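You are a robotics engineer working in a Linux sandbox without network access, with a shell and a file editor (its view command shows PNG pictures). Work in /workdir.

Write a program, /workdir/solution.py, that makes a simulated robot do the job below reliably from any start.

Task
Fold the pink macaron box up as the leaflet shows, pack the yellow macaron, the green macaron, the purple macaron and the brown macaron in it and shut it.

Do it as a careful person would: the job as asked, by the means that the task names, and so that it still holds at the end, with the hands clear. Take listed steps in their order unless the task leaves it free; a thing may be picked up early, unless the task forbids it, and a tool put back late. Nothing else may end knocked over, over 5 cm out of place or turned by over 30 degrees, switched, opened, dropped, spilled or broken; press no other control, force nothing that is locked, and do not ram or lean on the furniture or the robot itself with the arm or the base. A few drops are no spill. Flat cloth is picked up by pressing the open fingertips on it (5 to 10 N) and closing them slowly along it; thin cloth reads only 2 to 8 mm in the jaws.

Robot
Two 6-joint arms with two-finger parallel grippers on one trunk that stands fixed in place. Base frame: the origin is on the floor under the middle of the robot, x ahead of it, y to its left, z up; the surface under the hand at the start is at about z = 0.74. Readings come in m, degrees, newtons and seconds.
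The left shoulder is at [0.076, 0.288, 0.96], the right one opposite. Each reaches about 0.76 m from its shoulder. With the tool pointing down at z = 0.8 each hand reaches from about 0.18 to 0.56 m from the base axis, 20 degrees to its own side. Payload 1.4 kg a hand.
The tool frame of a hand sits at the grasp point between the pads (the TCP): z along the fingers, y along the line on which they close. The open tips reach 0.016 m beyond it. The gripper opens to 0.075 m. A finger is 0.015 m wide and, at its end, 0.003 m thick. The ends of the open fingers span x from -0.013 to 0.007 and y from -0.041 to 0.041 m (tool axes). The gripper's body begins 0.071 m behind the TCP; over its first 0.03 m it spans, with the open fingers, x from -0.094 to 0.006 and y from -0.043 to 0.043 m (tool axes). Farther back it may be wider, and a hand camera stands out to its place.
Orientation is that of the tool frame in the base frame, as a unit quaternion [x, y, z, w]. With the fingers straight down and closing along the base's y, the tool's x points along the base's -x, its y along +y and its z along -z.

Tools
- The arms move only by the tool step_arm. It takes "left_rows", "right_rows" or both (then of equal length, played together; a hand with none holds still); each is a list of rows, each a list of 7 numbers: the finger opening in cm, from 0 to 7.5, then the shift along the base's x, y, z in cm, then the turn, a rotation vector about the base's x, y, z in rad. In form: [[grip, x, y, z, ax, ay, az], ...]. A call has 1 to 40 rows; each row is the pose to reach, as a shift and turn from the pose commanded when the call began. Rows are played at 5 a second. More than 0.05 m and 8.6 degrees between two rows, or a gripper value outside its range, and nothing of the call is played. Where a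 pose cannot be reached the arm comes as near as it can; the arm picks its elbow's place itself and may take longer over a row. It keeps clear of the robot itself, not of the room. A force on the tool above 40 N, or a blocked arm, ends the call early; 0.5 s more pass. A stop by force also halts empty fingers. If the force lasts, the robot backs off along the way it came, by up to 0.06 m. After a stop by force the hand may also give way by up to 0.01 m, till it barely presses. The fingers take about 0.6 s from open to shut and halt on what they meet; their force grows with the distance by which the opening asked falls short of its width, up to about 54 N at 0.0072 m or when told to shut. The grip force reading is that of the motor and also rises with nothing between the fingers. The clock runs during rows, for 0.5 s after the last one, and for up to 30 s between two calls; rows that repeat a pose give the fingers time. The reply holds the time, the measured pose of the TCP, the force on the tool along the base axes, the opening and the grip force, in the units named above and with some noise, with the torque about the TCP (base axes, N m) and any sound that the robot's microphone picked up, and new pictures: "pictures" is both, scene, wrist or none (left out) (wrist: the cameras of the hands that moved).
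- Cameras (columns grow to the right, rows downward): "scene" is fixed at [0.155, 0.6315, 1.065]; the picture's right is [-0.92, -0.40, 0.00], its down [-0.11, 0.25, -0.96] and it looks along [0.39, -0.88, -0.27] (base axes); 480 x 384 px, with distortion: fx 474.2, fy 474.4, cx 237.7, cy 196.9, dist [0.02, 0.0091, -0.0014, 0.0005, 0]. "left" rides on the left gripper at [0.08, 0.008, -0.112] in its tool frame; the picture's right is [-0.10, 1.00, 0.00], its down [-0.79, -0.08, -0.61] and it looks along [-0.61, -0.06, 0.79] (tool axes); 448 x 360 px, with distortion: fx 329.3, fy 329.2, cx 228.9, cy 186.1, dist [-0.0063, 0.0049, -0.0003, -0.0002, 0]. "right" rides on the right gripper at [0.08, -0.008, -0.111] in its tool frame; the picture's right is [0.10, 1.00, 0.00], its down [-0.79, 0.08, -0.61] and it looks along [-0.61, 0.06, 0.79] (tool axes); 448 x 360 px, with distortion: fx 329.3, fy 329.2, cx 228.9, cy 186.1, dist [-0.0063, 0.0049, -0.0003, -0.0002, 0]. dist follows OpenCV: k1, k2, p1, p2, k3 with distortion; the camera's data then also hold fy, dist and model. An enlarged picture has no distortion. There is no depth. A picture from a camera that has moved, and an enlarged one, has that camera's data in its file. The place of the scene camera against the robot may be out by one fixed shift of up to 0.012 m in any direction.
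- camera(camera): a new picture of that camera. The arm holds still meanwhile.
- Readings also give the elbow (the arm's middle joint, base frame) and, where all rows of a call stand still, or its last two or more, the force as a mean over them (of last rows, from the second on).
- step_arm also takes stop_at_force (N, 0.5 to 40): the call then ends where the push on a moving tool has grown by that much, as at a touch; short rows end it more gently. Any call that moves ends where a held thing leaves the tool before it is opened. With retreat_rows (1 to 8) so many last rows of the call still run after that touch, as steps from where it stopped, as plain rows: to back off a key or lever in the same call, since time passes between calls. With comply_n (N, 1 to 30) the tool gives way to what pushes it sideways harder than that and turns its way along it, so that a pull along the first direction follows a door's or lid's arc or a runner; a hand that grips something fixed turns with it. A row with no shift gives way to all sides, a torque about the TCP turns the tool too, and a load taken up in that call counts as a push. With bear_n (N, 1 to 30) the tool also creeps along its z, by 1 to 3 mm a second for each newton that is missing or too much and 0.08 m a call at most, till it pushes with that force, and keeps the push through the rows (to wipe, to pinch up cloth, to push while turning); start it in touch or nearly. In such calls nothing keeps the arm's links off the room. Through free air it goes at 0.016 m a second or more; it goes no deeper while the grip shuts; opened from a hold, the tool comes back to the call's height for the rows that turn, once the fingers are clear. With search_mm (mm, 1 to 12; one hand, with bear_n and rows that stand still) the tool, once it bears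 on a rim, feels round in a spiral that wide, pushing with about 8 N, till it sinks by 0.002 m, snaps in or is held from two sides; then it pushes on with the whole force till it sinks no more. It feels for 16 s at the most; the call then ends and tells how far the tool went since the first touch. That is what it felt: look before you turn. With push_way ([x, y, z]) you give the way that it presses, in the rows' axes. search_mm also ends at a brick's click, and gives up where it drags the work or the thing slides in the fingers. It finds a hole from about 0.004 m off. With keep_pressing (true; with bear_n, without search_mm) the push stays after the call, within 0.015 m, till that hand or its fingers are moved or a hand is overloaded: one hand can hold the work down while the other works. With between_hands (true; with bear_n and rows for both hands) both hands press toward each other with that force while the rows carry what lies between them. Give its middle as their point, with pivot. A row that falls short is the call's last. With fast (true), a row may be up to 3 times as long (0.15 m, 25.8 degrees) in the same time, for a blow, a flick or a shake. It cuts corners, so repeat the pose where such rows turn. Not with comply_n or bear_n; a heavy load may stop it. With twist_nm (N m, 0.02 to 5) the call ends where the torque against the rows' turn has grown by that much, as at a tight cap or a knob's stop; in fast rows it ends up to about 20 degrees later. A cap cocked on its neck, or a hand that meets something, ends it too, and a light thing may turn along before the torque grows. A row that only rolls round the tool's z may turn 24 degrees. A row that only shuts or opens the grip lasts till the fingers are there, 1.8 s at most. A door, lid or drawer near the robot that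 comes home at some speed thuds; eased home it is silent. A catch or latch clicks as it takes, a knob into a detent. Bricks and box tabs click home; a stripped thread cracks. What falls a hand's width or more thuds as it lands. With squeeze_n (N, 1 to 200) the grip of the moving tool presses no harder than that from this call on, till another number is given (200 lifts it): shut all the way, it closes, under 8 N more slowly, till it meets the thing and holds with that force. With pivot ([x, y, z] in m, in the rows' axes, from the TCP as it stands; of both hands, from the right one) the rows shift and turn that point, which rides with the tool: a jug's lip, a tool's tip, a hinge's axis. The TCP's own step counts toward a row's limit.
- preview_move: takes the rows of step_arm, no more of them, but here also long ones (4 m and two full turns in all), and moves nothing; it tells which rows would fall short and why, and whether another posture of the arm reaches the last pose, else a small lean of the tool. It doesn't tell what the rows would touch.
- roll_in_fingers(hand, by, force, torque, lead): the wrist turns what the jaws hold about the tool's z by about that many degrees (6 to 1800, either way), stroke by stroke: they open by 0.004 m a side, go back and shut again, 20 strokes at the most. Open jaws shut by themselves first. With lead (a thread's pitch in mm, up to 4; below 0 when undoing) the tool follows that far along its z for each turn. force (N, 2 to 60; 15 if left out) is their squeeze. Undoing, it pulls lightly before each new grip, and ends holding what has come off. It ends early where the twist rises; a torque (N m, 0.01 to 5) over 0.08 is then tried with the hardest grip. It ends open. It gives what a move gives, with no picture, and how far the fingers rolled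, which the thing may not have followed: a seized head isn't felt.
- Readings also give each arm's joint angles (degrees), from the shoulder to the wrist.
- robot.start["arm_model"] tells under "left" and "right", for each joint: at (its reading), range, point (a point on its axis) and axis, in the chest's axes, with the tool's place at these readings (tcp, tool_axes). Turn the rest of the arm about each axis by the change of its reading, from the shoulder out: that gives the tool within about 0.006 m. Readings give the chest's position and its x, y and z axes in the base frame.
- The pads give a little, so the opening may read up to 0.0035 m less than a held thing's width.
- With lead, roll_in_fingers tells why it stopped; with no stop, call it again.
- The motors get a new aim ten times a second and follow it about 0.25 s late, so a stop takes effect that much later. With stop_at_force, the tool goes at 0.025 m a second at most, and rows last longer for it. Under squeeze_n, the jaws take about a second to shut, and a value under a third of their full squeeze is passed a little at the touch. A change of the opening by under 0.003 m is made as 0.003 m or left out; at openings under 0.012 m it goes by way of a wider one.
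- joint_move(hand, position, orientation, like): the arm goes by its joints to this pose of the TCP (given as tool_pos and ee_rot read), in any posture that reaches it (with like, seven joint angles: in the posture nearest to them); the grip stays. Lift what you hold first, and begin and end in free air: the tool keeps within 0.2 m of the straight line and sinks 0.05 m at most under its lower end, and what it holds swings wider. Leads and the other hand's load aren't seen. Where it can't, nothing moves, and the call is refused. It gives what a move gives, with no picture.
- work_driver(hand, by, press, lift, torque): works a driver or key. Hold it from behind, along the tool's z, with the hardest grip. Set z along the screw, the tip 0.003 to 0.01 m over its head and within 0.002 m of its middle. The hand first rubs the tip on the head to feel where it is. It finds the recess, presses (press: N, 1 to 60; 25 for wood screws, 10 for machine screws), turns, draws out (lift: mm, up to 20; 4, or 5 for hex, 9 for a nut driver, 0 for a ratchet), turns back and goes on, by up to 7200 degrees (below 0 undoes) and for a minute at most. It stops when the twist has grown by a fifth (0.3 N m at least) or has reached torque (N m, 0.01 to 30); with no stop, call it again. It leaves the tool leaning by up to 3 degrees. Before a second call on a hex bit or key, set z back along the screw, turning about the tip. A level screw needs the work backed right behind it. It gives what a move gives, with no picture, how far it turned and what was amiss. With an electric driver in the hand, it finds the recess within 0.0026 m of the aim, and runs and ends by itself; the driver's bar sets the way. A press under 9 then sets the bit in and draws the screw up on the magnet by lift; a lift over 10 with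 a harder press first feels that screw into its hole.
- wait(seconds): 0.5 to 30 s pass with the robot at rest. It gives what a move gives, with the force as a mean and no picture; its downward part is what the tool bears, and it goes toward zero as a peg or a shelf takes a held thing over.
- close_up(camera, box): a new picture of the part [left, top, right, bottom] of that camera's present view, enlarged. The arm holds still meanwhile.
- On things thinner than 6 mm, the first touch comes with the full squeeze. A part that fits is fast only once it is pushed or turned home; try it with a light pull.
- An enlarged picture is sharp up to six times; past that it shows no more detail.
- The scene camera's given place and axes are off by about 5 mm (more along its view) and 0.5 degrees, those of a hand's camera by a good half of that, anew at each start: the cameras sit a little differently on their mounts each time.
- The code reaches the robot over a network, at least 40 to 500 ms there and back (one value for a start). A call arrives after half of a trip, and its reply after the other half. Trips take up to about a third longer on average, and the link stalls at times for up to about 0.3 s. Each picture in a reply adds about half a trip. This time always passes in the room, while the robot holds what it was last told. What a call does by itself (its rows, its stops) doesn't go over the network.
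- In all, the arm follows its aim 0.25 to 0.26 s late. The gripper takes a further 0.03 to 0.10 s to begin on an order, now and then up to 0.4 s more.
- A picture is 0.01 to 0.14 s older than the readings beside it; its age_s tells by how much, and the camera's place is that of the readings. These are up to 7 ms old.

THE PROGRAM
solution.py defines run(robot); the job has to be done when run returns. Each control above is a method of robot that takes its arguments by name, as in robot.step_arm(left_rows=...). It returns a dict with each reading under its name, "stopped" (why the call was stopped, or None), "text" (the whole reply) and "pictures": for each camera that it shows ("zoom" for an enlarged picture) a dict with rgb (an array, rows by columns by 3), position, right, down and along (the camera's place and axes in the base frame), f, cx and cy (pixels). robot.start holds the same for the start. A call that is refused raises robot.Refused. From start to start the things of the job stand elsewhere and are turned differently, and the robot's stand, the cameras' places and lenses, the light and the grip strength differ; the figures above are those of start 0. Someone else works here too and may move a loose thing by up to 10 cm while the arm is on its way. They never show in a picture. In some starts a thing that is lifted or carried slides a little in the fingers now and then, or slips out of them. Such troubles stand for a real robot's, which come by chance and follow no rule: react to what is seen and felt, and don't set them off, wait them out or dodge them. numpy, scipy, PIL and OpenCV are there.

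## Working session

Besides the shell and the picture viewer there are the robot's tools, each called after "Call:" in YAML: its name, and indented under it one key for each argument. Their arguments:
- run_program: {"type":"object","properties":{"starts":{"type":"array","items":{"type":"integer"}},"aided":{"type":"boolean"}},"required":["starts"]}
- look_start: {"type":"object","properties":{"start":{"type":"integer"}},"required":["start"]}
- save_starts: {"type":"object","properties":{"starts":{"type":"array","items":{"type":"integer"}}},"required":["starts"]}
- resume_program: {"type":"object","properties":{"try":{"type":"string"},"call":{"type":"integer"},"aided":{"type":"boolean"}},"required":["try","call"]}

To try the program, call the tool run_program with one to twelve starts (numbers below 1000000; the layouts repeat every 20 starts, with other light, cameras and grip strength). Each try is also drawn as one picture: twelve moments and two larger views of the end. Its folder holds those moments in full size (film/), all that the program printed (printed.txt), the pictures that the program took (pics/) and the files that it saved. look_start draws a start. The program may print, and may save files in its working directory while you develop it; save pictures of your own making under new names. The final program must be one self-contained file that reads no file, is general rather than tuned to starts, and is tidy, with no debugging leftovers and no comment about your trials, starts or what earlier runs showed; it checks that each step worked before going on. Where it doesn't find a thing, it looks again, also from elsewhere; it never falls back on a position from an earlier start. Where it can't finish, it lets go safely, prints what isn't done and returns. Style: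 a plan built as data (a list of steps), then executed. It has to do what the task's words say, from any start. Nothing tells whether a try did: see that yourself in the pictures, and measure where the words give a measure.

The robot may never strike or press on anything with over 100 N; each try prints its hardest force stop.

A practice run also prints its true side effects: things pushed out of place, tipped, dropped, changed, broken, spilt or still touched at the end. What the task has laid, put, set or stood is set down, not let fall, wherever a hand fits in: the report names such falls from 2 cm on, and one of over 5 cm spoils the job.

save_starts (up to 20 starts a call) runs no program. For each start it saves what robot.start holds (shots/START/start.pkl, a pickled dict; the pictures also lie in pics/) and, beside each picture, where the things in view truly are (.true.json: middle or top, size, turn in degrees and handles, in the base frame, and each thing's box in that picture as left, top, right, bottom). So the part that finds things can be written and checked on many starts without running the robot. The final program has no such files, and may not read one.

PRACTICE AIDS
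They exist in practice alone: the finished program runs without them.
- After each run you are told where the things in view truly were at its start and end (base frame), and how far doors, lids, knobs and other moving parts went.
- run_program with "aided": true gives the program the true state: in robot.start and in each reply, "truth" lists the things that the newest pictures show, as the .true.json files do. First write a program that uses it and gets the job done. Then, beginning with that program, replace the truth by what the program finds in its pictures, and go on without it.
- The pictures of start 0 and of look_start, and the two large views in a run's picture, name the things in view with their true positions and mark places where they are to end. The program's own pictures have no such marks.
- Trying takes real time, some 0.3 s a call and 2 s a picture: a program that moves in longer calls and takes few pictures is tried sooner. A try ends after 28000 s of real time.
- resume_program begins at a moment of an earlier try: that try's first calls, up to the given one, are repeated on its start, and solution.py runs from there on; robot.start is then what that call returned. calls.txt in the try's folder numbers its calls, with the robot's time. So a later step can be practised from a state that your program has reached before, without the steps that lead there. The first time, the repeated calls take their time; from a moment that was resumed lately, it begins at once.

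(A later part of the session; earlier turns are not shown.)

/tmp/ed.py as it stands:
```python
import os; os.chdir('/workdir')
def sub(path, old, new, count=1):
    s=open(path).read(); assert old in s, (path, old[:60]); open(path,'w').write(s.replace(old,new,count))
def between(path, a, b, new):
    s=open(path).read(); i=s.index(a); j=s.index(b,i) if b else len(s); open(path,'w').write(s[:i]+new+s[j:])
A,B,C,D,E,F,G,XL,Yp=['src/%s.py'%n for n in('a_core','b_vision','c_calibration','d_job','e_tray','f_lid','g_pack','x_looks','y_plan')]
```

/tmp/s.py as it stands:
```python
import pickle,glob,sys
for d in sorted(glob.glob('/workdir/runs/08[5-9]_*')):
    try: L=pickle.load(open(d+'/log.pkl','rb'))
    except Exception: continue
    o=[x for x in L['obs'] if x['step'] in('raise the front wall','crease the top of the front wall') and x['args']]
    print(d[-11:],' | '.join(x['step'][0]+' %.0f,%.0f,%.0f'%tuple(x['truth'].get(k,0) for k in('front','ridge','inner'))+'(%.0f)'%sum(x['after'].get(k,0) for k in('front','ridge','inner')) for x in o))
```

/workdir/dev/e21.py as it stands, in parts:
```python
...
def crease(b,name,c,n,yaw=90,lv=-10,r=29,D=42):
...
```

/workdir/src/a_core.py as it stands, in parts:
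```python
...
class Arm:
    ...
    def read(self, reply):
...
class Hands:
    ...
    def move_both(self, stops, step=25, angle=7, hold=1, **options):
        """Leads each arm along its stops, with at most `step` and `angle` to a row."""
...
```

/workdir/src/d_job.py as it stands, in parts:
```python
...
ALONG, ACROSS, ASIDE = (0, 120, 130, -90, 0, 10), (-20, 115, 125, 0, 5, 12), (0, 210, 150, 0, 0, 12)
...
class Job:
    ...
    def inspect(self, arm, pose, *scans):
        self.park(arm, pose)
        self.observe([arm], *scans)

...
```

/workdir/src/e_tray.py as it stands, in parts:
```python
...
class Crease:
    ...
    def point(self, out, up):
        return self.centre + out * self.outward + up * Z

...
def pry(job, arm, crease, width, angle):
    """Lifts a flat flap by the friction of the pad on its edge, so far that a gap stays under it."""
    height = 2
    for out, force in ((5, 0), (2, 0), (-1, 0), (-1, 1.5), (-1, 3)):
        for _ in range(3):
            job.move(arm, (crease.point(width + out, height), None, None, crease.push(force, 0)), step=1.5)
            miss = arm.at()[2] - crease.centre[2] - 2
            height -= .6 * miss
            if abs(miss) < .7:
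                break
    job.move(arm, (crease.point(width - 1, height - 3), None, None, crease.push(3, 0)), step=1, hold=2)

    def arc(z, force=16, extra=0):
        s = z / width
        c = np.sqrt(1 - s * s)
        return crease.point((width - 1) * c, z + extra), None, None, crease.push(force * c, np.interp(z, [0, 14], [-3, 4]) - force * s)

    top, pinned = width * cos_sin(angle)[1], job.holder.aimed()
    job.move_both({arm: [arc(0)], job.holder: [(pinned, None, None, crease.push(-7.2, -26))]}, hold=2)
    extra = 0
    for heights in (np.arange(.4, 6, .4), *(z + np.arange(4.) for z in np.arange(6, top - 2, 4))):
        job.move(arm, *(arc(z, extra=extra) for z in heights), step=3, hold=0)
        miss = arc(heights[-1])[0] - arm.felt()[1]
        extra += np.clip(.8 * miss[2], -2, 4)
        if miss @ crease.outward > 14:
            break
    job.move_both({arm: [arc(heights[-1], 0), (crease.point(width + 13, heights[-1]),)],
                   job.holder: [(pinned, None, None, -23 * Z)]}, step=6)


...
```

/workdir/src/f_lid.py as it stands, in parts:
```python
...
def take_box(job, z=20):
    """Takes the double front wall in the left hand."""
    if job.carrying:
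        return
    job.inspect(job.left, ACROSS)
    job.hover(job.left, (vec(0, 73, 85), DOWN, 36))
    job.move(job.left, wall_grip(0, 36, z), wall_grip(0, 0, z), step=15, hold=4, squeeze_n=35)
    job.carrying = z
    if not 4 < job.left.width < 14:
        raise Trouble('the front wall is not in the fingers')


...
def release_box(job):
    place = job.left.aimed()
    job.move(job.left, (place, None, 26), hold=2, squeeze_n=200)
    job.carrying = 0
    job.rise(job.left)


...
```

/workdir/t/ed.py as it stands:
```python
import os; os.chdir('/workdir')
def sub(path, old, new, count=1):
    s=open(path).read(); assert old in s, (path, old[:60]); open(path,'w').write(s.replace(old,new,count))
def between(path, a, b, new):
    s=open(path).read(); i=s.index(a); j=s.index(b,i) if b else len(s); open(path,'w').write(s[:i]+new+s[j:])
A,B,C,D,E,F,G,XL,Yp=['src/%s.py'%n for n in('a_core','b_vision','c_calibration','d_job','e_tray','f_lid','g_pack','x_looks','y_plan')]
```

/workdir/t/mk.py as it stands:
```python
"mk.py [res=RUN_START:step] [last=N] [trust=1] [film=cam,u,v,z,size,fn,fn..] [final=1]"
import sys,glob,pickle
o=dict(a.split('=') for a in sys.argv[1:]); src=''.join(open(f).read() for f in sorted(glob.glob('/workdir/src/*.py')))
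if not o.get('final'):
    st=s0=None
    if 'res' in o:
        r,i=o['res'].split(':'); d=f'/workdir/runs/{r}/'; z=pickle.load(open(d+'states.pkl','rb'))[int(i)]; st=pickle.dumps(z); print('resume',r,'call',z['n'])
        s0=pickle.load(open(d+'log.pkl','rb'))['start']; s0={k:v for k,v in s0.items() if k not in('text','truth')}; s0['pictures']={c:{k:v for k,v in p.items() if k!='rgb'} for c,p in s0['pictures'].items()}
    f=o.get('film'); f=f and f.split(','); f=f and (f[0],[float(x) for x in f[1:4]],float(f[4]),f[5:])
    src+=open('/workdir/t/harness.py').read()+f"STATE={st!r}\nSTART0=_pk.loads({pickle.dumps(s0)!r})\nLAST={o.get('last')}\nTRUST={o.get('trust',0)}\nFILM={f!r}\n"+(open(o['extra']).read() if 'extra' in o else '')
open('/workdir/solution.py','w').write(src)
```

Call:
run_program:
  starts: [56,61,76,72,78,60]
  aided: true

```text
start 56: the program ran to its end; ended at 1832 s after 1065 calls; force stops 0; side effects: none; picture: runs/092_start56/film.png
truly, at the start (base frame, m): pink macaron box middle [0.229, 0.154, 0.741], turned -175.0 degrees; macaron middle [0.444, 0.177, 0.757], turned 86.0 degrees; pink macaron box inside top [0.229, 0.152, 0.743], turned -175.0 degrees; macaron middle [0.439, 0.098, 0.757], turned 126.0 degrees; macaron middle [0.434, 0.018, 0.757], turned 166.0 degrees; macaron middle [0.428, -0.062, 0.757], turned -154.0 degrees; pink macaron box left front ear middle [0.316, 0.264, 0.741], turned to -0.0 degrees (shut 90.0, open 0.0); pink macaron box front wall middle [0.221, 0.254, 0.741], turned to -0.0 degrees (shut 90.0, open 0.0); pink macaron box wall top middle [0.218, 0.281, 0.741], turned to -0.0 degrees (shut 90.0, open 0.0); pink macaron box left side middle [0.324, 0.162, 0.741], turned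 to -0.0 degrees (shut 90.0, open 0.0); pink macaron box inner wall middle [0.216, 0.308, 0.741], turned to 0.0 degrees (shut 90.0, open 0.0); ribbed ring middle [0.325, 0.445, 0.747], turned -90.0 degrees; pink macaron box left back ear middle [0.332, 0.062, 0.741], turned to 0.0 degrees (shut 90.0, open 0.0); roller handle middle [0.42, 0.445, 0.767], turned -90.0 degrees; pink macaron box back wall middle [0.237, 0.053, 0.741], turned to -0.0 degrees (shut 90.0, open 0.0); long plate middle [0.436, 0.058, 0.743], turned -94.0 degrees
truly, at the end (base frame, m): pink macaron box middle [0.313, 0.073, 0.741], turned 179.0 degrees; pink macaron box inside top [0.313, 0.072, 0.743], turned 179.0 degrees; pink macaron box wall top middle [0.314, 0.147, 0.79], turned to 87.3 degrees (shut 90.0, open 0.0); pink macaron box front wall middle [0.314, 0.15, 0.766], turned to 89.4 degrees (shut 90.0, open 0.0); pink macaron box right front ear middle [0.272, 0.147, 0.766], turned to 89.6 degrees (shut 90.0, open 0.0); pink macaron box inner wall middle [0.314, 0.143, 0.766], turned to 91.9 degrees (shut 90.0, open 0.0); pink macaron box lid flap middle [0.314, 0.138, 0.763], turned to 84.6 degrees (shut 90.0, open 0.0); pink macaron box lid middle [0.313, 0.066, 0.786], turned to 95.1 degrees (shut 90.0, open 0.0); pink macaron box right side middle [0.241, 0.074, 0.766], turned to 89.7 degrees (shut 90.0, open 0.0); pink macaron box right lid wing middle [0.247, 0.07, 0.768], turned to 94.5 degrees (shut 90.0, open 0.0); pink macaron box left lid wing middle [0.379, 0.067, 0.768], turned to 93.4 degrees (shut 90.0, open 0.0); pink macaron box left side middle [0.384, 0.072, 0.766], turned to 89.7 degrees (shut 90.0, open 0.0); pink macaron box back wall middle [0.311, -0.004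, 0.766], turned to 87.6 degrees (shut 90.0, open 0.0); pink macaron box right back ear middle [0.267, 0.001, 0.766], turned to 89.4 degrees (shut 90.0, open 0.0); long plate middle [0.46, 0.056, 0.743], turned -91.0 degrees; roller handle middle [0.42, 0.445, 0.767], turned -90.0 degrees
truly, parts that move: pink macaron box left front ear turns from 90 (shut) to 0 (open) degrees: -0 at the start, -66.5 to 166.7 on the way, 89.6 at the end; pink macaron box front wall turns from 90 (shut) to 0 (open) degrees: -0 at the start, -0.1 to 90.5 on the way, 89.4 at the end; pink macaron box wall top turns from 90 (shut) to 0 (open) degrees: -0 at the start, -0 to 97.8 on the way, 87.3 at the end; pink macaron box left side turns from 90 (shut) to 0 (open) degrees: -0 at the start, -0 to 158.6 on the way, 89.7 at the end; pink macaron box inner wall turns from 90 (shut) to 0 (open) degrees: 0 at the start, 0 to 110.7 on the way, 91.9 at the end; pink macaron box left back ear turns from 90 (shut) to 0 (open) degrees: 0 at the start, -70.5 to 168.1 on the way, 89.5 at the end; pink macaron box back wall turns from 90 (shut) to 0 (open) degrees: -0 at the start, -1.4 to 90.5 on the way, 87.6 at the end; pink macaron box lid flap turns from 90 (shut) to 0 (open) degrees: 0 at the start, -12.9 to 129.5 on the way, 84.6 at the end
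fold the near side up: a pose was out of reach
fold the near side up: a pose was out of reach
3x2 | x=313 y=73 yaw=-1 ffe=90 fro=89 rid=87 far~89 inn=92 fbe~89 bac~34 fla=85 fw=93 lid=95 nbe~89 nw=94 nea=90 nfe=90

start 61: the program ran to its end; ended at 1844 s after 843 calls; force stops 0; side effects: none; picture: runs/092_start61/film.png
truly, at the start (base frame, m): pink macaron box middle [0.269, -0.062, 0.741], turned 170.0 degrees; macaron middle [0.442, 0.027, 0.757], turned 91.0 degrees; pink macaron box inside top [0.268, -0.064, 0.743], turned 170.0 degrees; macaron middle [0.444, -0.053, 0.757], turned 131.0 degrees; macaron middle [0.445, -0.133, 0.757], turned 171.0 degrees; macaron middle [0.446, -0.213, 0.757], turned -149.0 degrees; pink macaron box front wall middle [0.287, 0.037, 0.741], turned to -0.0 degrees (shut 90.0, open 0.0); pink macaron box wall top middle [0.292, 0.064, 0.741], turned to -0.0 degrees (shut 90.0, open 0.0); pink macaron box left lid wing middle [0.317, -0.274, 0.741], turned to 0.0 degrees (shut 90.0, open 0.0); pink macaron box inner wall middle [0.297, 0.09, 0.741], turned to 0.0 degrees (shut 90.0, open 0.0); pink macaron box lid middle [0.234, -0.256, 0.741], turned to 0.0 degrees (shut 90.0, open 0.0); pink macaron box left back ear middle [0.345, -0.178, 0.741], turned to 0.0 degrees (shut 90.0, open 0.0); pink macaron box back wall middle [0.251, -0.162, 0.741], turned to -0.0 degrees (shut 90.0, open 0.0); pink macaron box left front ear middle [0.381, 0.021, 0.741], turned to -0.0 degrees (shut 90.0, open 0.0); pink macaron box lid flap middle [0.217, -0.345, 0.741], turned to 0.0 degrees (shut 90.0, open 0.0); pink macaron box left side middle [0.363, -0.08, 0.741], turned to -0.0 degrees (shut 90.0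, open 0.0)
truly, at the end (base frame, m): pink macaron box middle [0.32, 0.076, 0.741], turned 180.0 degrees; pink macaron box inside top [0.32, 0.075, 0.743], turned 180.0 degrees; pink macaron box wall top middle [0.32, 0.15, 0.79], turned to 89.1 degrees (shut 90.0, open 0.0); pink macaron box front wall middle [0.32, 0.153, 0.766], turned to 89.4 degrees (shut 90.0, open 0.0); pink macaron box inner wall middle [0.32, 0.146, 0.766], turned to 90.0 degrees (shut 90.0, open 0.0); pink macaron box lid flap middle [0.32, 0.142, 0.763], turned to 84.7 degrees (shut 90.0, open 0.0); pink macaron box lid middle [0.32, 0.069, 0.786], turned to 95.0 degrees (shut 90.0, open 0.0); ribbed ring middle [0.325, 0.295, 0.747], turned -90.0 degrees; pink macaron box right lid wing middle [0.255, 0.072, 0.768], turned to 98.2 degrees (shut 90.0, open 0.0); pink macaron box right side middle [0.249, 0.077, 0.766], turned to 91.3 degrees (shut 90.0, open 0.0); pink macaron box left lid wing middle [0.384, 0.071, 0.768], turned to 97.9 degrees (shut 90.0, open 0.0); pink macaron box left side middle [0.391, 0.076, 0.766], turned to 89.7 degrees (shut 90.0, open 0.0); roller handle middle [0.42, 0.295, 0.767], turned -90.0 degrees; pink macaron box back wall middle [0.319, -0.001, 0.766], turned to 87.6 degrees (shut 90.0, open 0.0); pink macaron box right back ear middle [0.275, 0.003, 0.765], turned to 89.5 degrees (shut 90.0, open 0.0); long plate middle [0.468, -0.094, 0.743], turned -89.0 degrees
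truly, parts that move: pink macaron box front wall turns from 90 (shut) to 0 (open) degrees: -0 at the start, -0.2 to 90.5 on the way, 89.4 at the end; pink macaron box wall top turns from 90 (shut) to 0 (open) degrees: -0 at the start, -0 to 109.9 on the way, 89.1 at the end; pink macaron box left lid wing turns from 90 (shut) to 0 (open) degrees: 0 at the start, -0.3 to 172 on the way, 97.9 at the end; pink macaron box inner wall turns from 90 (shut) to 0 (open) degrees: 0 at the start, -5.3 to 109.7 on the way, 90 at the end; pink macaron box lid turns from 90 (shut) to 0 (open) degrees: 0 at the start, -1.7 to 95 on the way, 95 at the end; pink macaron box left back ear turns from 90 (shut) to 0 (open) degrees: 0 at the start, -69.7 to 166.6 on the way, 89.5 at the end; pink macaron box back wall turns from 90 (shut) to 0 (open) degrees: -0 at the start, -1.4 to 90.5 on the way, 87.6 at the end; pink macaron box left front ear turns from 90 (shut) to 0 (open) degrees: -0 at the start, -64.8 to 165 on the way, 89.6 at the end
 | x=320 y=76 fro=89 rid=89 fw=98 inn=90 lid=95 fbe~90 bac~34 ffe=90 fla=85 far~90 nfe=90 nea=91 nbe~90 nw=98

start 76: the program ran to its end; ended at 1843 s after 939 calls; force stops 0; side effects: none; picture: runs/092_start76/film.png
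truly, at the start (base frame, m): pink macaron box middle [0.229, 0.154, 0.741], turned -175.0 degrees; macaron middle [0.444, 0.177, 0.757], turned 86.0 degrees; pink macaron box inside top [0.229, 0.152, 0.743], turned -175.0 degrees; macaron middle [0.439, 0.097, 0.757], turned 126.0 degrees; macaron middle [0.434, 0.018, 0.757], turned 166.0 degrees; macaron middle [0.428, -0.062, 0.757], turned -154.0 degrees; pink macaron box left front ear middle [0.316, 0.264, 0.741], turned to -0.0 degrees (shut 90.0, open 0.0); pink macaron box front wall middle [0.221, 0.254, 0.741], turned to -0.0 degrees (shut 90.0, open 0.0); pink macaron box left side middle [0.324, 0.161, 0.741], turned to -0.0 degrees (shut 90.0, open 0.0); pink macaron box inner wall middle [0.216, 0.308, 0.741], turned to 0.0 degrees (shut 90.0, open 0.0); ribbed ring middle [0.325, 0.445, 0.747], turned -90.0 degrees; roller handle middle [0.42, 0.445, 0.767], turned -90.0 degrees; pink macaron box left back ear middle [0.333, 0.062, 0.741], turned to 0.0 degrees (shut 90.0, open 0.0); pink macaron box back wall middle [0.237, 0.053, 0.741], turned to -0.0 degrees (shut 90.0, open 0.0); long plate middle [0.436, 0.057, 0.743], turned -94.0 degrees; pink macaron box lid flap middle [0.253, -0.133, 0.741], turned to 0.0 degrees (shut 90.0, open 0.0)
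truly, at the end (base frame, m): pink macaron box middle [0.312, 0.075, 0.741], turned 179.0 degrees; pink macaron box inside top [0.312, 0.074, 0.743], turned 179.0 degrees; pink macaron box wall top middle [0.313, 0.149, 0.79], turned to 90.3 degrees (shut 90.0, open 0.0); pink macaron box front wall middle [0.313, 0.152, 0.766], turned to 89.4 degrees (shut 90.0, open 0.0); pink macaron box inner wall middle [0.313, 0.145, 0.766], turned to 88.8 degrees (shut 90.0, open 0.0); pink macaron box lid flap middle [0.313, 0.141, 0.764], turned to 84.7 degrees (shut 90.0, open 0.0); pink macaron box lid middle [0.312, 0.068, 0.786], turned to 95.0 degrees (shut 90.0, open 0.0); pink macaron box right side middle [0.241, 0.076, 0.766], turned to 91.1 degrees (shut 90.0, open 0.0); pink macaron box right lid wing middle [0.247, 0.071, 0.768], turned to 96.5 degrees (shut 90.0, open 0.0); pink macaron box left lid wing middle [0.377, 0.07, 0.768], turned to 96.1 degrees (shut 90.0, open 0.0); pink macaron box left side middle [0.384, 0.075, 0.766], turned to 89.7 degrees (shut 90.0, open 0.0); pink macaron box back wall middle [0.311, -0.002, 0.766], turned to 87.6 degrees (shut 90.0, open 0.0); pink macaron box right back ear middle [0.267, 0.002, 0.765], turned to 89.5 degrees (shut 90.0, open 0.0); long plate middle [0.459, 0.056, 0.743], turned -91.0 degrees; ribbed ring middle [0.325, 0.445, 0.747], turned -90.0 degrees; roller handle middle [0.42, 0.445, 0.767], turned -90.0 degrees
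truly, parts that move: pink macaron box left front ear turns from 90 (shut) to 0 (open) degrees: -0 at the start, -66.6 to 167.1 on the way, 89.6 at the end; pink macaron box front wall turns from 90 (shut) to 0 (open) degrees: -0 at the start, -0.2 to 90.5 on the way, 89.4 at the end; pink macaron box left side turns from 90 (shut) to 0 (open) degrees: -0 at the start, -0 to 159.1 on the way, 89.7 at the end; pink macaron box inner wall turns from 90 (shut) to 0 (open) degrees: 0 at the start, -5.3 to 111.9 on the way, 88.8 at the end; pink macaron box left back ear turns from 90 (shut) to 0 (open) degrees: 0 at the start, -72.4 to 167.5 on the way, 89.5 at the end; pink macaron box back wall turns from 90 (shut) to 0 (open) degrees: -0 at the start, -1.4 to 90.5 on the way, 87.6 at the end; pink macaron box lid flap turns from 90 (shut) to 0 (open) degrees: 0 at the start, -12.8 to 129.4 on the way, 84.7 at the end; pink macaron box left lid wing turns from 90 (shut) to 0 (open) degrees: 0 at the start, -0.1 to 172 on the way, 96.1 at the end
21x2 | x=312 y=75 yaw=-1 ffe=90 fro=89 far=90 inn=89 fbe~90 bac~39 fla=85 fw=96 lid=95 nbe~90 nw=96 nea=91 rid=90 nfe=90

start 72: the program ran to its end; ended at 1313 s after 663 calls; force stops 0; side effects: none; picture: runs/092_start72/film.png
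truly, at the start (base frame, m): pink macaron box middle [0.391, 0.002, 0.741], turned 163.0 degrees; macaron middle [0.586, 0.148, 0.757], turned 91.0 degrees; pink macaron box inside top [0.39, 0.001, 0.743], turned 163.0 degrees; macaron middle [0.588, 0.068, 0.757], turned 131.0 degrees; macaron middle [0.59, -0.012, 0.757], turned 171.0 degrees; macaron middle [0.591, -0.092, 0.757], turned -149.0 degrees; pink macaron box right front ear middle [0.329, 0.128, 0.741], turned to -0.0 degrees (shut 90.0, open 0.0); pink macaron box back wall middle [0.362, -0.094, 0.741], turned to -0.0 degrees (shut 90.0, open 0.0); pink macaron box right back ear middle [0.271, -0.066, 0.741], turned to 0.0 degrees (shut 90.0, open 0.0); pink macaron box lid middle [0.335, -0.186, 0.741], turned to -0.0 degrees (shut 90.0, open 0.0); pink macaron box right side middle [0.299, 0.03, 0.741], turned to -0.0 degrees (shut 90.0, open 0.0); pink macaron box right lid wing middle [0.252, -0.164, 0.741], turned to 0.0 degrees (shut 90.0, open 0.0); pink macaron box front wall middle [0.42, 0.099, 0.741], turned to -0.0 degrees (shut 90.0, open 0.0); pink macaron box wall top middle [0.428, 0.125, 0.741], turned to -0.0 degrees (shut 90.0, open 0.0); pink macaron box inner wall middle [0.435, 0.151, 0.741], turned to 0.0 degrees (shut 90.0, open 0.0); pink macaron box left back ear middle [0.454, -0.121, 0.741], turned to 0.0 degrees (shut 90.0, open 0.0)
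truly, at the end (base frame, m): pink macaron box middle [0.34, 0.069, 0.741], turned -179.0 degrees; pink macaron box wall top middle [0.339, 0.142, 0.79], turned to 82.7 degrees (shut 90.0, open 0.0); pink macaron box front wall middle [0.339, 0.146, 0.766], turned to 89.5 degrees (shut 90.0, open 0.0); pink macaron box inner wall middle [0.34, 0.138, 0.767], turned to 96.4 degrees (shut 90.0, open 0.0); pink macaron box right front ear middle [0.297, 0.142, 0.765], turned to 89.6 degrees (shut 90.0, open 0.0); pink macaron box lid flap middle [0.34, 0.134, 0.765], turned to 85.2 degrees (shut 90.0, open 0.0); pink macaron box lid middle [0.34, 0.062, 0.787], turned to 94.5 degrees (shut 90.0, open 0.0); pink macaron box right lid wing middle [0.275, 0.063, 0.769], turned to 96.4 degrees (shut 90.0, open 0.0); pink macaron box right side middle [0.269, 0.068, 0.766], turned to 90.7 degrees (shut 90.0, open 0.0); pink macaron box left lid wing middle [0.405, 0.065, 0.769], turned to 97.7 degrees (shut 90.0, open 0.0); pink macaron box left side middle [0.412, 0.069, 0.766], turned to 89.6 degrees (shut 90.0, open 0.0); pink macaron box back wall middle [0.341, -0.009, 0.766], turned to 87.6 degrees (shut 90.0, open 0.0); pink macaron box right back ear middle [0.297, -0.005, 0.765], turned to 89.5 degrees (shut 90.0, open 0.0); beaded ring middle [0.38, 0.395, 0.745], turned -90.0 degrees; ribbed ring middle [0.475, 0.395, 0.747], turned -90.0 degrees; spacer ring middle [0.38, 0.485, 0.745], turned -90.0 degrees
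truly, parts that move: pink macaron box right front ear turns from 90 (shut) to 0 (open) degrees: -0 at the start, -77.9 to 165.6 on the way, 89.6 at the end; pink macaron box back wall turns from 90 (shut) to 0 (open) degrees: -0 at the start, -1.4 to 90.5 on the way, 87.6 at the end; pink macaron box right back ear turns from 90 (shut) to 0 (open) degrees: 0 at the start, -77.8 to 167.9 on the way, 89.5 at the end; pink macaron box lid turns from 90 (shut) to 0 (open) degrees: -0 at the start, -0.4 to 94.5 on the way, 94.5 at the end; pink macaron box right side turns from 90 (shut) to 0 (open) degrees: -0 at the start, -0 to 160.9 on the way, 90.7 at the end; pink macaron box right lid wing turns from 90 (shut) to 0 (open) degrees: 0 at the start, 0 to 172 on the way, 96.4 at the end; pink macaron box front wall turns from 90 (shut) to 0 (open) degrees: -0 at the start, -0.1 to 90.5 on the way, 89.5 at the end; pink macaron box wall top turns from 90 (shut) to 0 (open) degrees: -0 at the start, -0 to 112.5 on the way, 82.7 at the end
14x2 | x=340 y=69 yaw=1 nfe=90 bac~35 nbe~89 lid=94 nea=91 nw=96 fro=90 rid=83 inn=96 fbe~88 fla=85 fw=98 ffe=90 far~89

start 78: the program ran to its end; ended at 1530 s after 744 calls; force stops 0; side effects: none; picture: runs/092_start78/film.png
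truly, at the start (base frame, m): pink macaron box middle [0.273, 0.04, 0.741], turned -178.0 degrees; macaron middle [0.491, 0.175, 0.757], turned 88.0 degrees; pink macaron box inside top [0.273, 0.038, 0.743], turned -178.0 degrees; macaron middle [0.489, 0.095, 0.757], turned 128.0 degrees; macaron middle [0.486, 0.015, 0.757], turned 168.0 degrees; macaron middle [0.483, -0.065, 0.757], turned -152.0 degrees; pink macaron box back wall middle [0.277, -0.061, 0.741], turned to -0.0 degrees (shut 90.0, open 0.0); pink macaron box lid middle [0.28, -0.156, 0.741], turned to 0.0 degrees (shut 90.0, open 0.0); pink macaron box left back ear middle [0.372, -0.057, 0.741], turned to 0.0 degrees (shut 90.0, open 0.0); pink macaron box left lid wing middle [0.366, -0.156, 0.741], turned to 0.0 degrees (shut 90.0, open 0.0); pink macaron box wall top middle [0.269, 0.168, 0.741], turned to -0.0 degrees (shut 90.0, open 0.0); pink macaron box front wall middle [0.27, 0.141, 0.741], turned to -0.0 degrees (shut 90.0, open 0.0); pink macaron box inner wall middle [0.268, 0.195, 0.741], turned to 0.0 degrees (shut 90.0, open 0.0); pink macaron box left front ear middle [0.365, 0.146, 0.741], turned to -0.0 degrees (shut 90.0, open 0.0); pink macaron box right lid wing middle [0.195, -0.162, 0.741], turned to 0.0 degrees (shut 90.0, open 0.0); pink macaron box right back ear middle [0.181, -0.063, 0.741], turned to 0.0 degrees (shut 90.0, open 0.0)
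truly, at the end (base frame, m): pink macaron box middle [0.336, 0.076, 0.741], turned 179.0 degrees; pink macaron box inside top [0.336, 0.074, 0.743], turned 179.0 degrees; pink macaron box wall top middle [0.337, 0.149, 0.79], turned to 87.1 degrees (shut 90.0, open 0.0); pink macaron box front wall middle [0.337, 0.153, 0.766], turned to 89.4 degrees (shut 90.0, open 0.0); pink macaron box inner wall middle [0.337, 0.146, 0.766], turned to 92.0 degrees (shut 90.0, open 0.0); pink macaron box lid flap middle [0.337, 0.141, 0.764], turned to 84.9 degrees (shut 90.0, open 0.0); pink macaron box lid middle [0.336, 0.069, 0.787], turned to 94.7 degrees (shut 90.0, open 0.0); pink macaron box right lid wing middle [0.271, 0.072, 0.768], turned to 96.6 degrees (shut 90.0, open 0.0); pink macaron box right side middle [0.265, 0.077, 0.766], turned to 91.1 degrees (shut 90.0, open 0.0); pink macaron box left lid wing middle [0.401, 0.07, 0.768], turned to 96.7 degrees (shut 90.0, open 0.0); pink macaron box left side middle [0.408, 0.075, 0.766], turned to 89.6 degrees (shut 90.0, open 0.0); pink macaron box back wall middle [0.335, -0.002, 0.766], turned to 87.6 degrees (shut 90.0, open 0.0); pink macaron box right back ear middle [0.291, 0.003, 0.765], turned to 89.5 degrees (shut 90.0, open 0.0); long plate middle [0.487, 0.055, 0.743], turned -92.0 degrees; roller handle middle [0.47, 0.445, 0.767], turned -90.0 degrees; leaflet middle [0.646, 0.043, 0.873], turned -91.0 degrees
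truly, parts that move: pink macaron box back wall turns from 90 (shut) to 0 (open) degrees: -0 at the start, -1.4 to 90.5 on the way, 87.6 at the end; pink macaron box lid turns from 90 (shut) to 0 (open) degrees: 0 at the start, -1.8 to 94.7 on the way, 94.7 at the end; pink macaron box left back ear turns from 90 (shut) to 0 (open) degrees: 0 at the start, -70.2 to 171.5 on the way, 89.5 at the end; pink macaron box left lid wing turns from 90 (shut) to 0 (open) degrees: 0 at the start, 0 to 172 on the way, 96.7 at the end; pink macaron box wall top turns from 90 (shut) to 0 (open) degrees: -0 at the start, -0 to 98 on the way, 87.1 at the end; pink macaron box front wall turns from 90 (shut) to 0 (open) degrees: -0 at the start, -0.1 to 90.5 on the way, 89.4 at the end; pink macaron box inner wall turns from 90 (shut) to 0 (open) degrees: 0 at the start, -3.7 to 110.3 on the way, 92 at the end; pink macaron box left front ear turns from 90 (shut) to 0 (open) degrees: -0 at the start, -70.3 to 166.1 on the way, 89.6 at the end
21x2 | x=336 y=76 yaw=-1 bac~39 lid=95 fbe~89 fw=97 rid=87 fro=89 inn=92 ffe=90 nw=97 nbe~90 fla=85 nfe=90 far~89 nea=91

start 60: the program ran to its end; ended at 1208 s after 644 calls; force stops 0; side effects: none; picture: runs/092_start60/film.png
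truly, at the start (base frame, m): pink macaron box middle [0.342, -0.054, 0.741], turned -162.0 degrees; macaron middle [0.543, 0.09, 0.757], turned 91.0 degrees; pink macaron box inside top [0.343, -0.055, 0.743], turned -162.0 degrees; macaron middle [0.544, 0.01, 0.757], turned 131.0 degrees; macaron middle [0.544, -0.07, 0.757], turned 171.0 degrees; macaron middle [0.545, -0.15, 0.757], turned -149.0 degrees; pink macaron box inner wall middle [0.295, 0.094, 0.741], turned to 0.0 degrees (shut 90.0, open 0.0); pink macaron box wall top middle [0.303, 0.068, 0.741], turned to -0.0 degrees (shut 90.0, open 0.0); pink macaron box front wall middle [0.312, 0.042, 0.741], turned to -0.0 degrees (shut 90.0, open 0.0); pink macaron box right front ear middle [0.22, 0.015, 0.741], turned to -0.0 degrees (shut 90.0, open 0.0); pink macaron box right back ear middle [0.282, -0.178, 0.741], turned to 0.0 degrees (shut 90.0, open 0.0); pink macaron box left front ear middle [0.402, 0.073, 0.741], turned to -0.0 degrees (shut 90.0, open 0.0); pink macaron box back wall middle [0.373, -0.15, 0.741], turned to -0.0 degrees (shut 90.0, open 0.0); pink macaron box right side middle [0.251, -0.083, 0.741], turned to -0.0 degrees (shut 90.0, open 0.0); pink macaron box right lid wing middle [0.322, -0.269, 0.741], turned to 0.0 degrees (shut 90.0, open 0.0); pink macaron box lid middle [0.402, -0.241, 0.741], turned to 0.0 degrees (shut 90.0, open 0.0)
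truly, at the end (base frame, m): pink macaron box middle [0.346, 0.07, 0.741], turned 180.0 degrees; pink macaron box inside top [0.346, 0.068, 0.743], turned 180.0 degrees; pink macaron box wall top middle [0.346, 0.144, 0.79], turned to 85.9 degrees (shut 90.0, open 0.0); pink macaron box front wall middle [0.346, 0.147, 0.766], turned to 89.4 degrees (shut 90.0, open 0.0); pink macaron box inner wall middle [0.346, 0.14, 0.766], turned to 93.2 degrees (shut 90.0, open 0.0); pink macaron box right front ear middle [0.304, 0.144, 0.766], turned to 89.6 degrees (shut 90.0, open 0.0); pink macaron box lid flap middle [0.346, 0.135, 0.763], turned to 84.6 degrees (shut 90.0, open 0.0); pink macaron box lid middle [0.346, 0.063, 0.786], turned to 95.1 degrees (shut 90.0, open 0.0); pink macaron box right side middle [0.274, 0.07, 0.766], turned to 89.7 degrees (shut 90.0, open 0.0); pink macaron box right lid wing middle [0.28, 0.066, 0.768], turned to 94.9 degrees (shut 90.0, open 0.0); pink macaron box left lid wing middle [0.411, 0.065, 0.768], turned to 95.1 degrees (shut 90.0, open 0.0); pink macaron box left side middle [0.418, 0.07, 0.766], turned to 89.7 degrees (shut 90.0, open 0.0); pink macaron box back wall middle [0.345, -0.008, 0.766], turned to 87.6 degrees (shut 90.0, open 0.0); pink macaron box right back ear middle [0.301, -0.003, 0.766], turned to 89.4 degrees (shut 90.0, open 0.0); beaded ring middle [0.33, 0.345, 0.745], turned -90.0 degrees; ribbed ring middle [0.425, 0.345, 0.747], turned -90.0 degrees
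truly, parts that move: pink macaron box inner wall turns from 90 (shut) to 0 (open) degrees: 0 at the start, -4 to 110.5 on the way, 93.2 at the end; pink macaron box wall top turns from 90 (shut) to 0 (open) degrees: -0 at the start, -0 to 97.5 on the way, 85.9 at the end; pink macaron box front wall turns from 90 (shut) to 0 (open) degrees: -0 at the start, -0.1 to 90.5 on the way, 89.4 at the end; pink macaron box right front ear turns from 90 (shut) to 0 (open) degrees: -0 at the start, -76 to 167.2 on the way, 89.6 at the end; pink macaron box right back ear turns from 90 (shut) to 0 (open) degrees: 0 at the start, -75.9 to 167.8 on the way, 89.4 at the end; pink macaron box left front ear turns from 90 (shut) to 0 (open) degrees: -0 at the start, -76.9 to 167.6 on the way, 89.6 at the end; pink macaron box back wall turns from 90 (shut) to 0 (open) degrees: -0 at the start, -1.4 to 90.5 on the way, 87.6 at the end; pink macaron box right side turns from 90 (shut) to 0 (open) degrees: -0 at the start, -0 to 160.3 on the way, 89.7 at the end
 | x=346 y=70 inn=93 rid=86 fro=89 nfe=90 nbe~89 ffe=90 bac~35 nea=90 nw=95 lid=95 fla=85 far~89 fbe~90 fw=95
```

```bash
cd /workdir; t/tr 092_start56 3 2; t/lg 092_start56 | grep "OBS\|==\|TROUBLE\|mac\|-- try" | cut -c1-100 | sed -n '2,26p'; for r in 76 78; do t/lg 092_start$r | awk '/== 21/,/== 22/' | grep "OBS\|==\|TROUBLE\|-- try" | cut -c1-170; done;  t/lg 092_start72 | awk '/== 14/,/== 15/' | grep "OBS\|==\|TROUBLE\|-- try" | cut -c1-170
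```

```text
265 pry r aim [-111.6 -32 24.7] off [37.2 3.6 3.7] felt [1 1 1] ff [13.7 0 -4.3] w74.9 g0 T-1.1
266 pry r aim [-132.5 -32 23.5] off [2.6 1.7 -0.1] felt [-1 -2 5] w74.9 g0 T-0.7
266 pry l aim [-6 24.6 4.7] off [-3.3 -7.2 4.1] felt [0 -2 -23] ff [0 0 -23] w0.0 g46 T8.1
267 ! right hand out of reach, approached as far as the arm can: row 3 (row 3: the arm would meet the robot's body; short by 0.012 m and 0.0 degrees)
267 TROUBLE a pose was out of reach
268 back_off r aim [-92.7 -24.3 36.3] off [0 -0.2 0 ] felt [-2 -2 3] w74.9 g0 T-0.5
269 ! right hand out of reach, approached as far as the arm can: row 1 (row 1: the arm would meet the robot's body; short by 0.011 m and 1.0 degrees)
269 back_off r aim [-92.7 -24.5 36.4] off [0 0 0] felt [-1 -2 3] w74.9 g0 T-0.6
44 == 1 make room to fold t=60
66 mac yellow 0.91 [463.9 174.8] true [461 176 17]
66 mac yellow 0.93 [464.5 177.8] true [461 176 17]
66 mac green 0.94 [463.1 96.1] true [460 96 17]
66 mac green 0.91 [462.9 98 ] true [460 96 17]
66 mac purple 0.77 [462.5 14.2] true [458 17 17]
66 mac brown 0.86 [462.4 -64.2] 0.76 [563.1 -265.7] true [456 -63 17]
66 mac brown 0.90 [461 -61.5] 0.66 [307.8 -277.6] true [456 -63 17]
66 == 2 fold the far side up t=100
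92 OBS 0 385 0.91 x=277(271) y=46(45) yaw=0(-1) 0s
118 OBS 1 346 0.90 x=284(278) y=18(17) yaw=-1(-2) 0s
129 OBS 2 124 0.90 x=285(278) y=16(15) yaw=-1(-2) 0s
157 OBS 3 134 0.86 x=281(275) y=14(12) yaw=-3(-4) far=8(10) 0s
177 OBS 4 179 0.81 x=280(275) y=14(12) yaw=-3(-4) ffe=-33(-32) fbe=-32(-34) 0s
177 == 3 fold the near side up t=278
206 OBS 5 463 0.87 x=329(324) y=16(16) yaw=-2(-2) ffe=-24(-24) 0s
233 OBS 6 452 0.88 x=335(329) y=21(20) yaw=-5(-5) ffe=-14(-13) fbe=-30(-33) 0s
244 OBS 7 179 0.85 x=333(329) y=21(17) yaw=-4(-4) 0s
267 TROUBLE a pose was out of reach
276 OBS 8 222 0.86 x=334(330) y=16(16) yaw=-3(-4) 0s
277 TROUBLE a pose was out of reach
289 OBS 9 216 0.94 x=334(330) y=16(16) yaw=-3(-4) 0s
292 OBS 10 214 0.91 x=335(330) y=20(16) yaw=-3(-4) nea=6 0s
292 -- try 2
303 OBS 11 175 0.84 x=335(331) y=18(14) yaw=-3(-3) 0s
717 == 21 raise the back wall again t=1424
722 OBS 38 185 0.95 x=313(312) y=57(61) yaw=0(-1) fbe=92(90) nbe=94(90) rid=84(92) inn=96(88) 0s
724 OBS 39 71 0.90 x=313(312) y=59(61) yaw=-0(-1) fbe=90(90) nbe=94(90) rid=84(92) inn=96(88) bac=8 0s
739 OBS 40 310 0.77 x=312(311) y=21(25) yaw=-1(-1) fbe=87(90) nbe=86(90) rid=84(92) inn=96(88) bac=22 lid=19 fw=89 fla=62(67) 1s
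741 -- try 2
757 OBS 41 309 0.75 x=311(310) y=22(25) yaw=-1(-1) fbe=87(90) nbe=85(90) rid=84(93) inn=96(88) lid=6 fw=93 fla=65(67) 1s
759 == 22 pack the yellow macaron t=1518
517 == 21 raise the back wall again t=1091
522 OBS 32 168 0.95 x=318(317) y=60(62) yaw=-0(0) nbe=93(90) rid=84(90) inn=96(89) lid=5 0s
524 OBS 33 69 0.87 x=321(317) y=60(62) yaw=-0(0) fbe=87(88) nbe=93(90) rid=84(90) inn=96(89) 0s
539 OBS 34 308 0.76 x=339(335) y=19(24) yaw=-1(-1) nbe=87(90) rid=84(90) inn=96(91) bac=23 lid=18 fw=89 fla=62(67) 1s
541 -- try 2
557 OBS 35 324 0.79 x=338(335) y=20(24) yaw=-1(-1) nbe=86(90) rid=84(90) inn=96(91) bac=40 lid=1 fw=97 fla=66(67) 1s
559 == 22 pack the yellow macaron t=1188
319 == 14 raise the back wall t=641
324 OBS 17 181 0.96 x=370(369) y=20(15) yaw=-4(-3) nbe=89(86) rid=92(95) 0s
326 OBS 18 62 0.97 x=371(369) y=21(15) yaw=-4(-3) fbe=73(78) nbe=89(86) rid=92(95) 0s
341 OBS 19 237 0.89 x=340(340) y=17(15) yaw=-1(0) fbe=86(86) rid=92(82) inn=88(99) bac=20 1s
343 -- try 2
359 OBS 20 253 0.87 x=338(339) y=20(18) yaw=-1(0) nbe=86(89) rid=92(81) inn=88(99) 1s
361 == 15 bend the far wing of the lid t=732
```

```bash
cd /workdir; grep -n -E "^(26[4-9]|27[0-9]|28[0-9]) " runs/092_start56/log.txt | cut -c1-190 | sed 's/  */ /g' | head -30; grep -E "^ *(266|267|268)\b" runs/092_start56/calls.txt | cut -c1-400
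```

```text
286:264 pry r aim [-113.8 -32. 19.8] off [-0.5 -2.3 -1.5] felt [11. 1. 3.] ff [14.4 0. -3. ] w74.9 g2 T-2.8
287:265 pry r aim [-111.6 -32. 24.7] off [37.2 3.6 3.7] felt [1. 1. 1.] ff [13.7 0. -4.3] w74.9 g0 T-1.1
288:266 pry r aim [-132.5 -32. 23.5] off [ 2.6 1.7 -0.1] felt [-1. -2. 5.] ff [0. 0. 0.] w74.9 g0 T-0.7
289:266 pry l aim [-6. 24.6 4.7] off [-3.3 -7.2 4.1] felt [ 0. -2. -23.] ff [ 0. 0. -23.] w0.0 g46 T8.1
290:267 ! right hand out of reach, approached as far as the arm can: row 3 (row 3: the arm would meet the robot's body; short by 0.012 m and 0.0 degrees)
291:267 rise r aim [-92.7 -24.3 36.3] off [0. 0. 0.] felt [-1. -2. 4.] ff [0. 0. 0.] w74.9 g0 T-0.7
292:267 TROUBLE a pose was out of reach
293:268 back_off r aim [-92.7 -24.3 36.3] off [ 0. -0.2 0. ] felt [-2. -2. 3.] ff [0. 0. 0.] w74.9 g0 T-0.5
294:269 ! right hand out of reach, approached as far as the arm can: row 1 (row 1: the arm would meet the robot's body; short by 0.011 m and 1.0 degrees)
295:269 back_off r aim [-92.7 -24.5 36.4] off [0. 0. 0.] felt [-1. -2. 3.] ff [0. 0. 0.] w74.9 g0 T-0.6
296:270 ! right hand out of reach, approached as far as the arm can: row 2 (row 2: the arm would meet the robot's body; short by 0.004 m and 0.0 degrees)
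297:270 rise r aim [-92.6 -24.5 36.4] off [0. 0. 0.] felt [-2. -2. 3.] ff [0. 0. 0.] w74.9 g0 T-0.6
298:271 back_off l aim [-6. 24.6 4.7] off [-2.6 -7.1 5. ] felt [-1. 2. -0.] ff [0. 0. 0.] w12.6 g0 T0.9
299:272 back_off l aim [-13.2 63.9 59.5] off [-0. 0.9 -0.6] felt [ 0. -1. 1.] ff [0. 0. 0.] w13.0 g0 T-0.8
300:273 rise l aim [-13.2 63.9 95. ] off [ 0.2 0.7 -0.6] felt [-0. -1. 1.] ff [0. 0. 0.] w13.0 g0 T-0.9
301:274 park l aim [ 0. 210. 150.] off [-0.3 -0.1 -0.6] felt [ 6. -1. -2.] ff [0. 0. 0.] w74.9 g0 T-0.4
302:276 OBS 8 222 0.86 x=334(330) y=16(16) yaw=-3(-4) 0s
303:277 ! right hand out of reach, approached as far as the arm can: row 2 (row 2: the arm would meet the robot's body; short by 0.004 m and 0.0 degrees)
304:277 rise r aim [-94.4 -18.9 37.2] off [0. 0. 0.] felt [-1. -1. 3.] ff [0. 0. 0.] w74.9 g0 T-0.5
305:277 TROUBLE a pose was out of reach
306:278 back_off r aim [-94.4 -18.9 37.2] off [ 0. -0. -0.] felt [-2. -1. 4.] ff [0. 0. 0.] w74.9 g0 T-0.8
307:279 ! right hand out of reach, approached as far as the arm can: row 1 (row 1: the arm would meet the robot's body; short by 0.012 m and 1.0 degrees)
308:279 back_off r aim [-94.3 -19. 37.2] off [0. 0. 0.] felt [-1. -2. 3.] ff [0. 0. 0.] w74.9 g0 T-0.6
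309:280 rise r aim [-94.3 -19. 95. ] off [-0.3 1.7 1.6] felt [-0. 0. 1.] ff [0. 0. 0.] w74.9 g0 T-0.6
310:281 park r aim [ 0. -210. 150.] off [-1.4 -1.3 -0.5] felt [ 4. 2. -1.] ff [0. 0. 0.] w74.9 g0 T-0.5
311:283 park r aim [ -0. -210. 150.] off [-0.7 -0. -1.3] felt [1. 1. 1.] ff [0. 0. 0.] w74.9 g0 T-0.0
312:284 back_off l aim [ 1.2 214.6 150. ] off [ 0. 0. -0.5] felt [ 2. -1. -2.] ff [0. 0. 0.] w74.9 g0 T-0.1
313:285 back_off l aim [ 1.3 227.1 218.7] off [0.6 0.4 0.9] felt [ 2. -1. 1.] ff [0. 0. 0.] w74.9 g0 T-0.8
314:286 rise l aim [ 1.3 227.1 221.7] off [0.4 0.4 1. ] felt [ 1. -1. -0.] ff [0. 0. 0.] w74.9 g0 T-0.5
315:287 park l aim [ -0. 210. 150.] off [ 0.9 -1.1 0.3] felt [1. 1. 1.] ff [0. 0. 0.] w74.9 g0 T0.2
266 419.6 s step_arm
267 420.8 s step_arm
268 422.0 s step_arm
```

```bash
cd /workdir/t; cat > /tmp/e.py <<'EOF'
exec(open('/workdir/t/ed.py').read())
sub(E,'''    job.move_both({arm: [arc(heights[-1], 0), (crease.point(width + 13, heights[-1]),)],
                   job.holder: [(pinned, None, None, -23 * Z)]}, step=6)''','''    z = heights[-1]
    job.move_both({arm: [arc(z, 0), (crease.point(width + 9, z),), (crease.point(width + 7, z + 6),), (crease.point(width - 8, z + 30),)],
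                   job.holder: [(pinned, None, None, -23 * Z)]}, step=6)''')
sub(F,'''    if job.carrying:
        return
    job.inspect(job.left, ACROSS)''','''    if job.carrying:
        if 4 < job.left.width < 14:
            return
        release_box(job)
    job.inspect(job.left, ACROSS)''')
EOF
python3 /tmp/e.py; python3 mk.py
```

```text
(no output)
```

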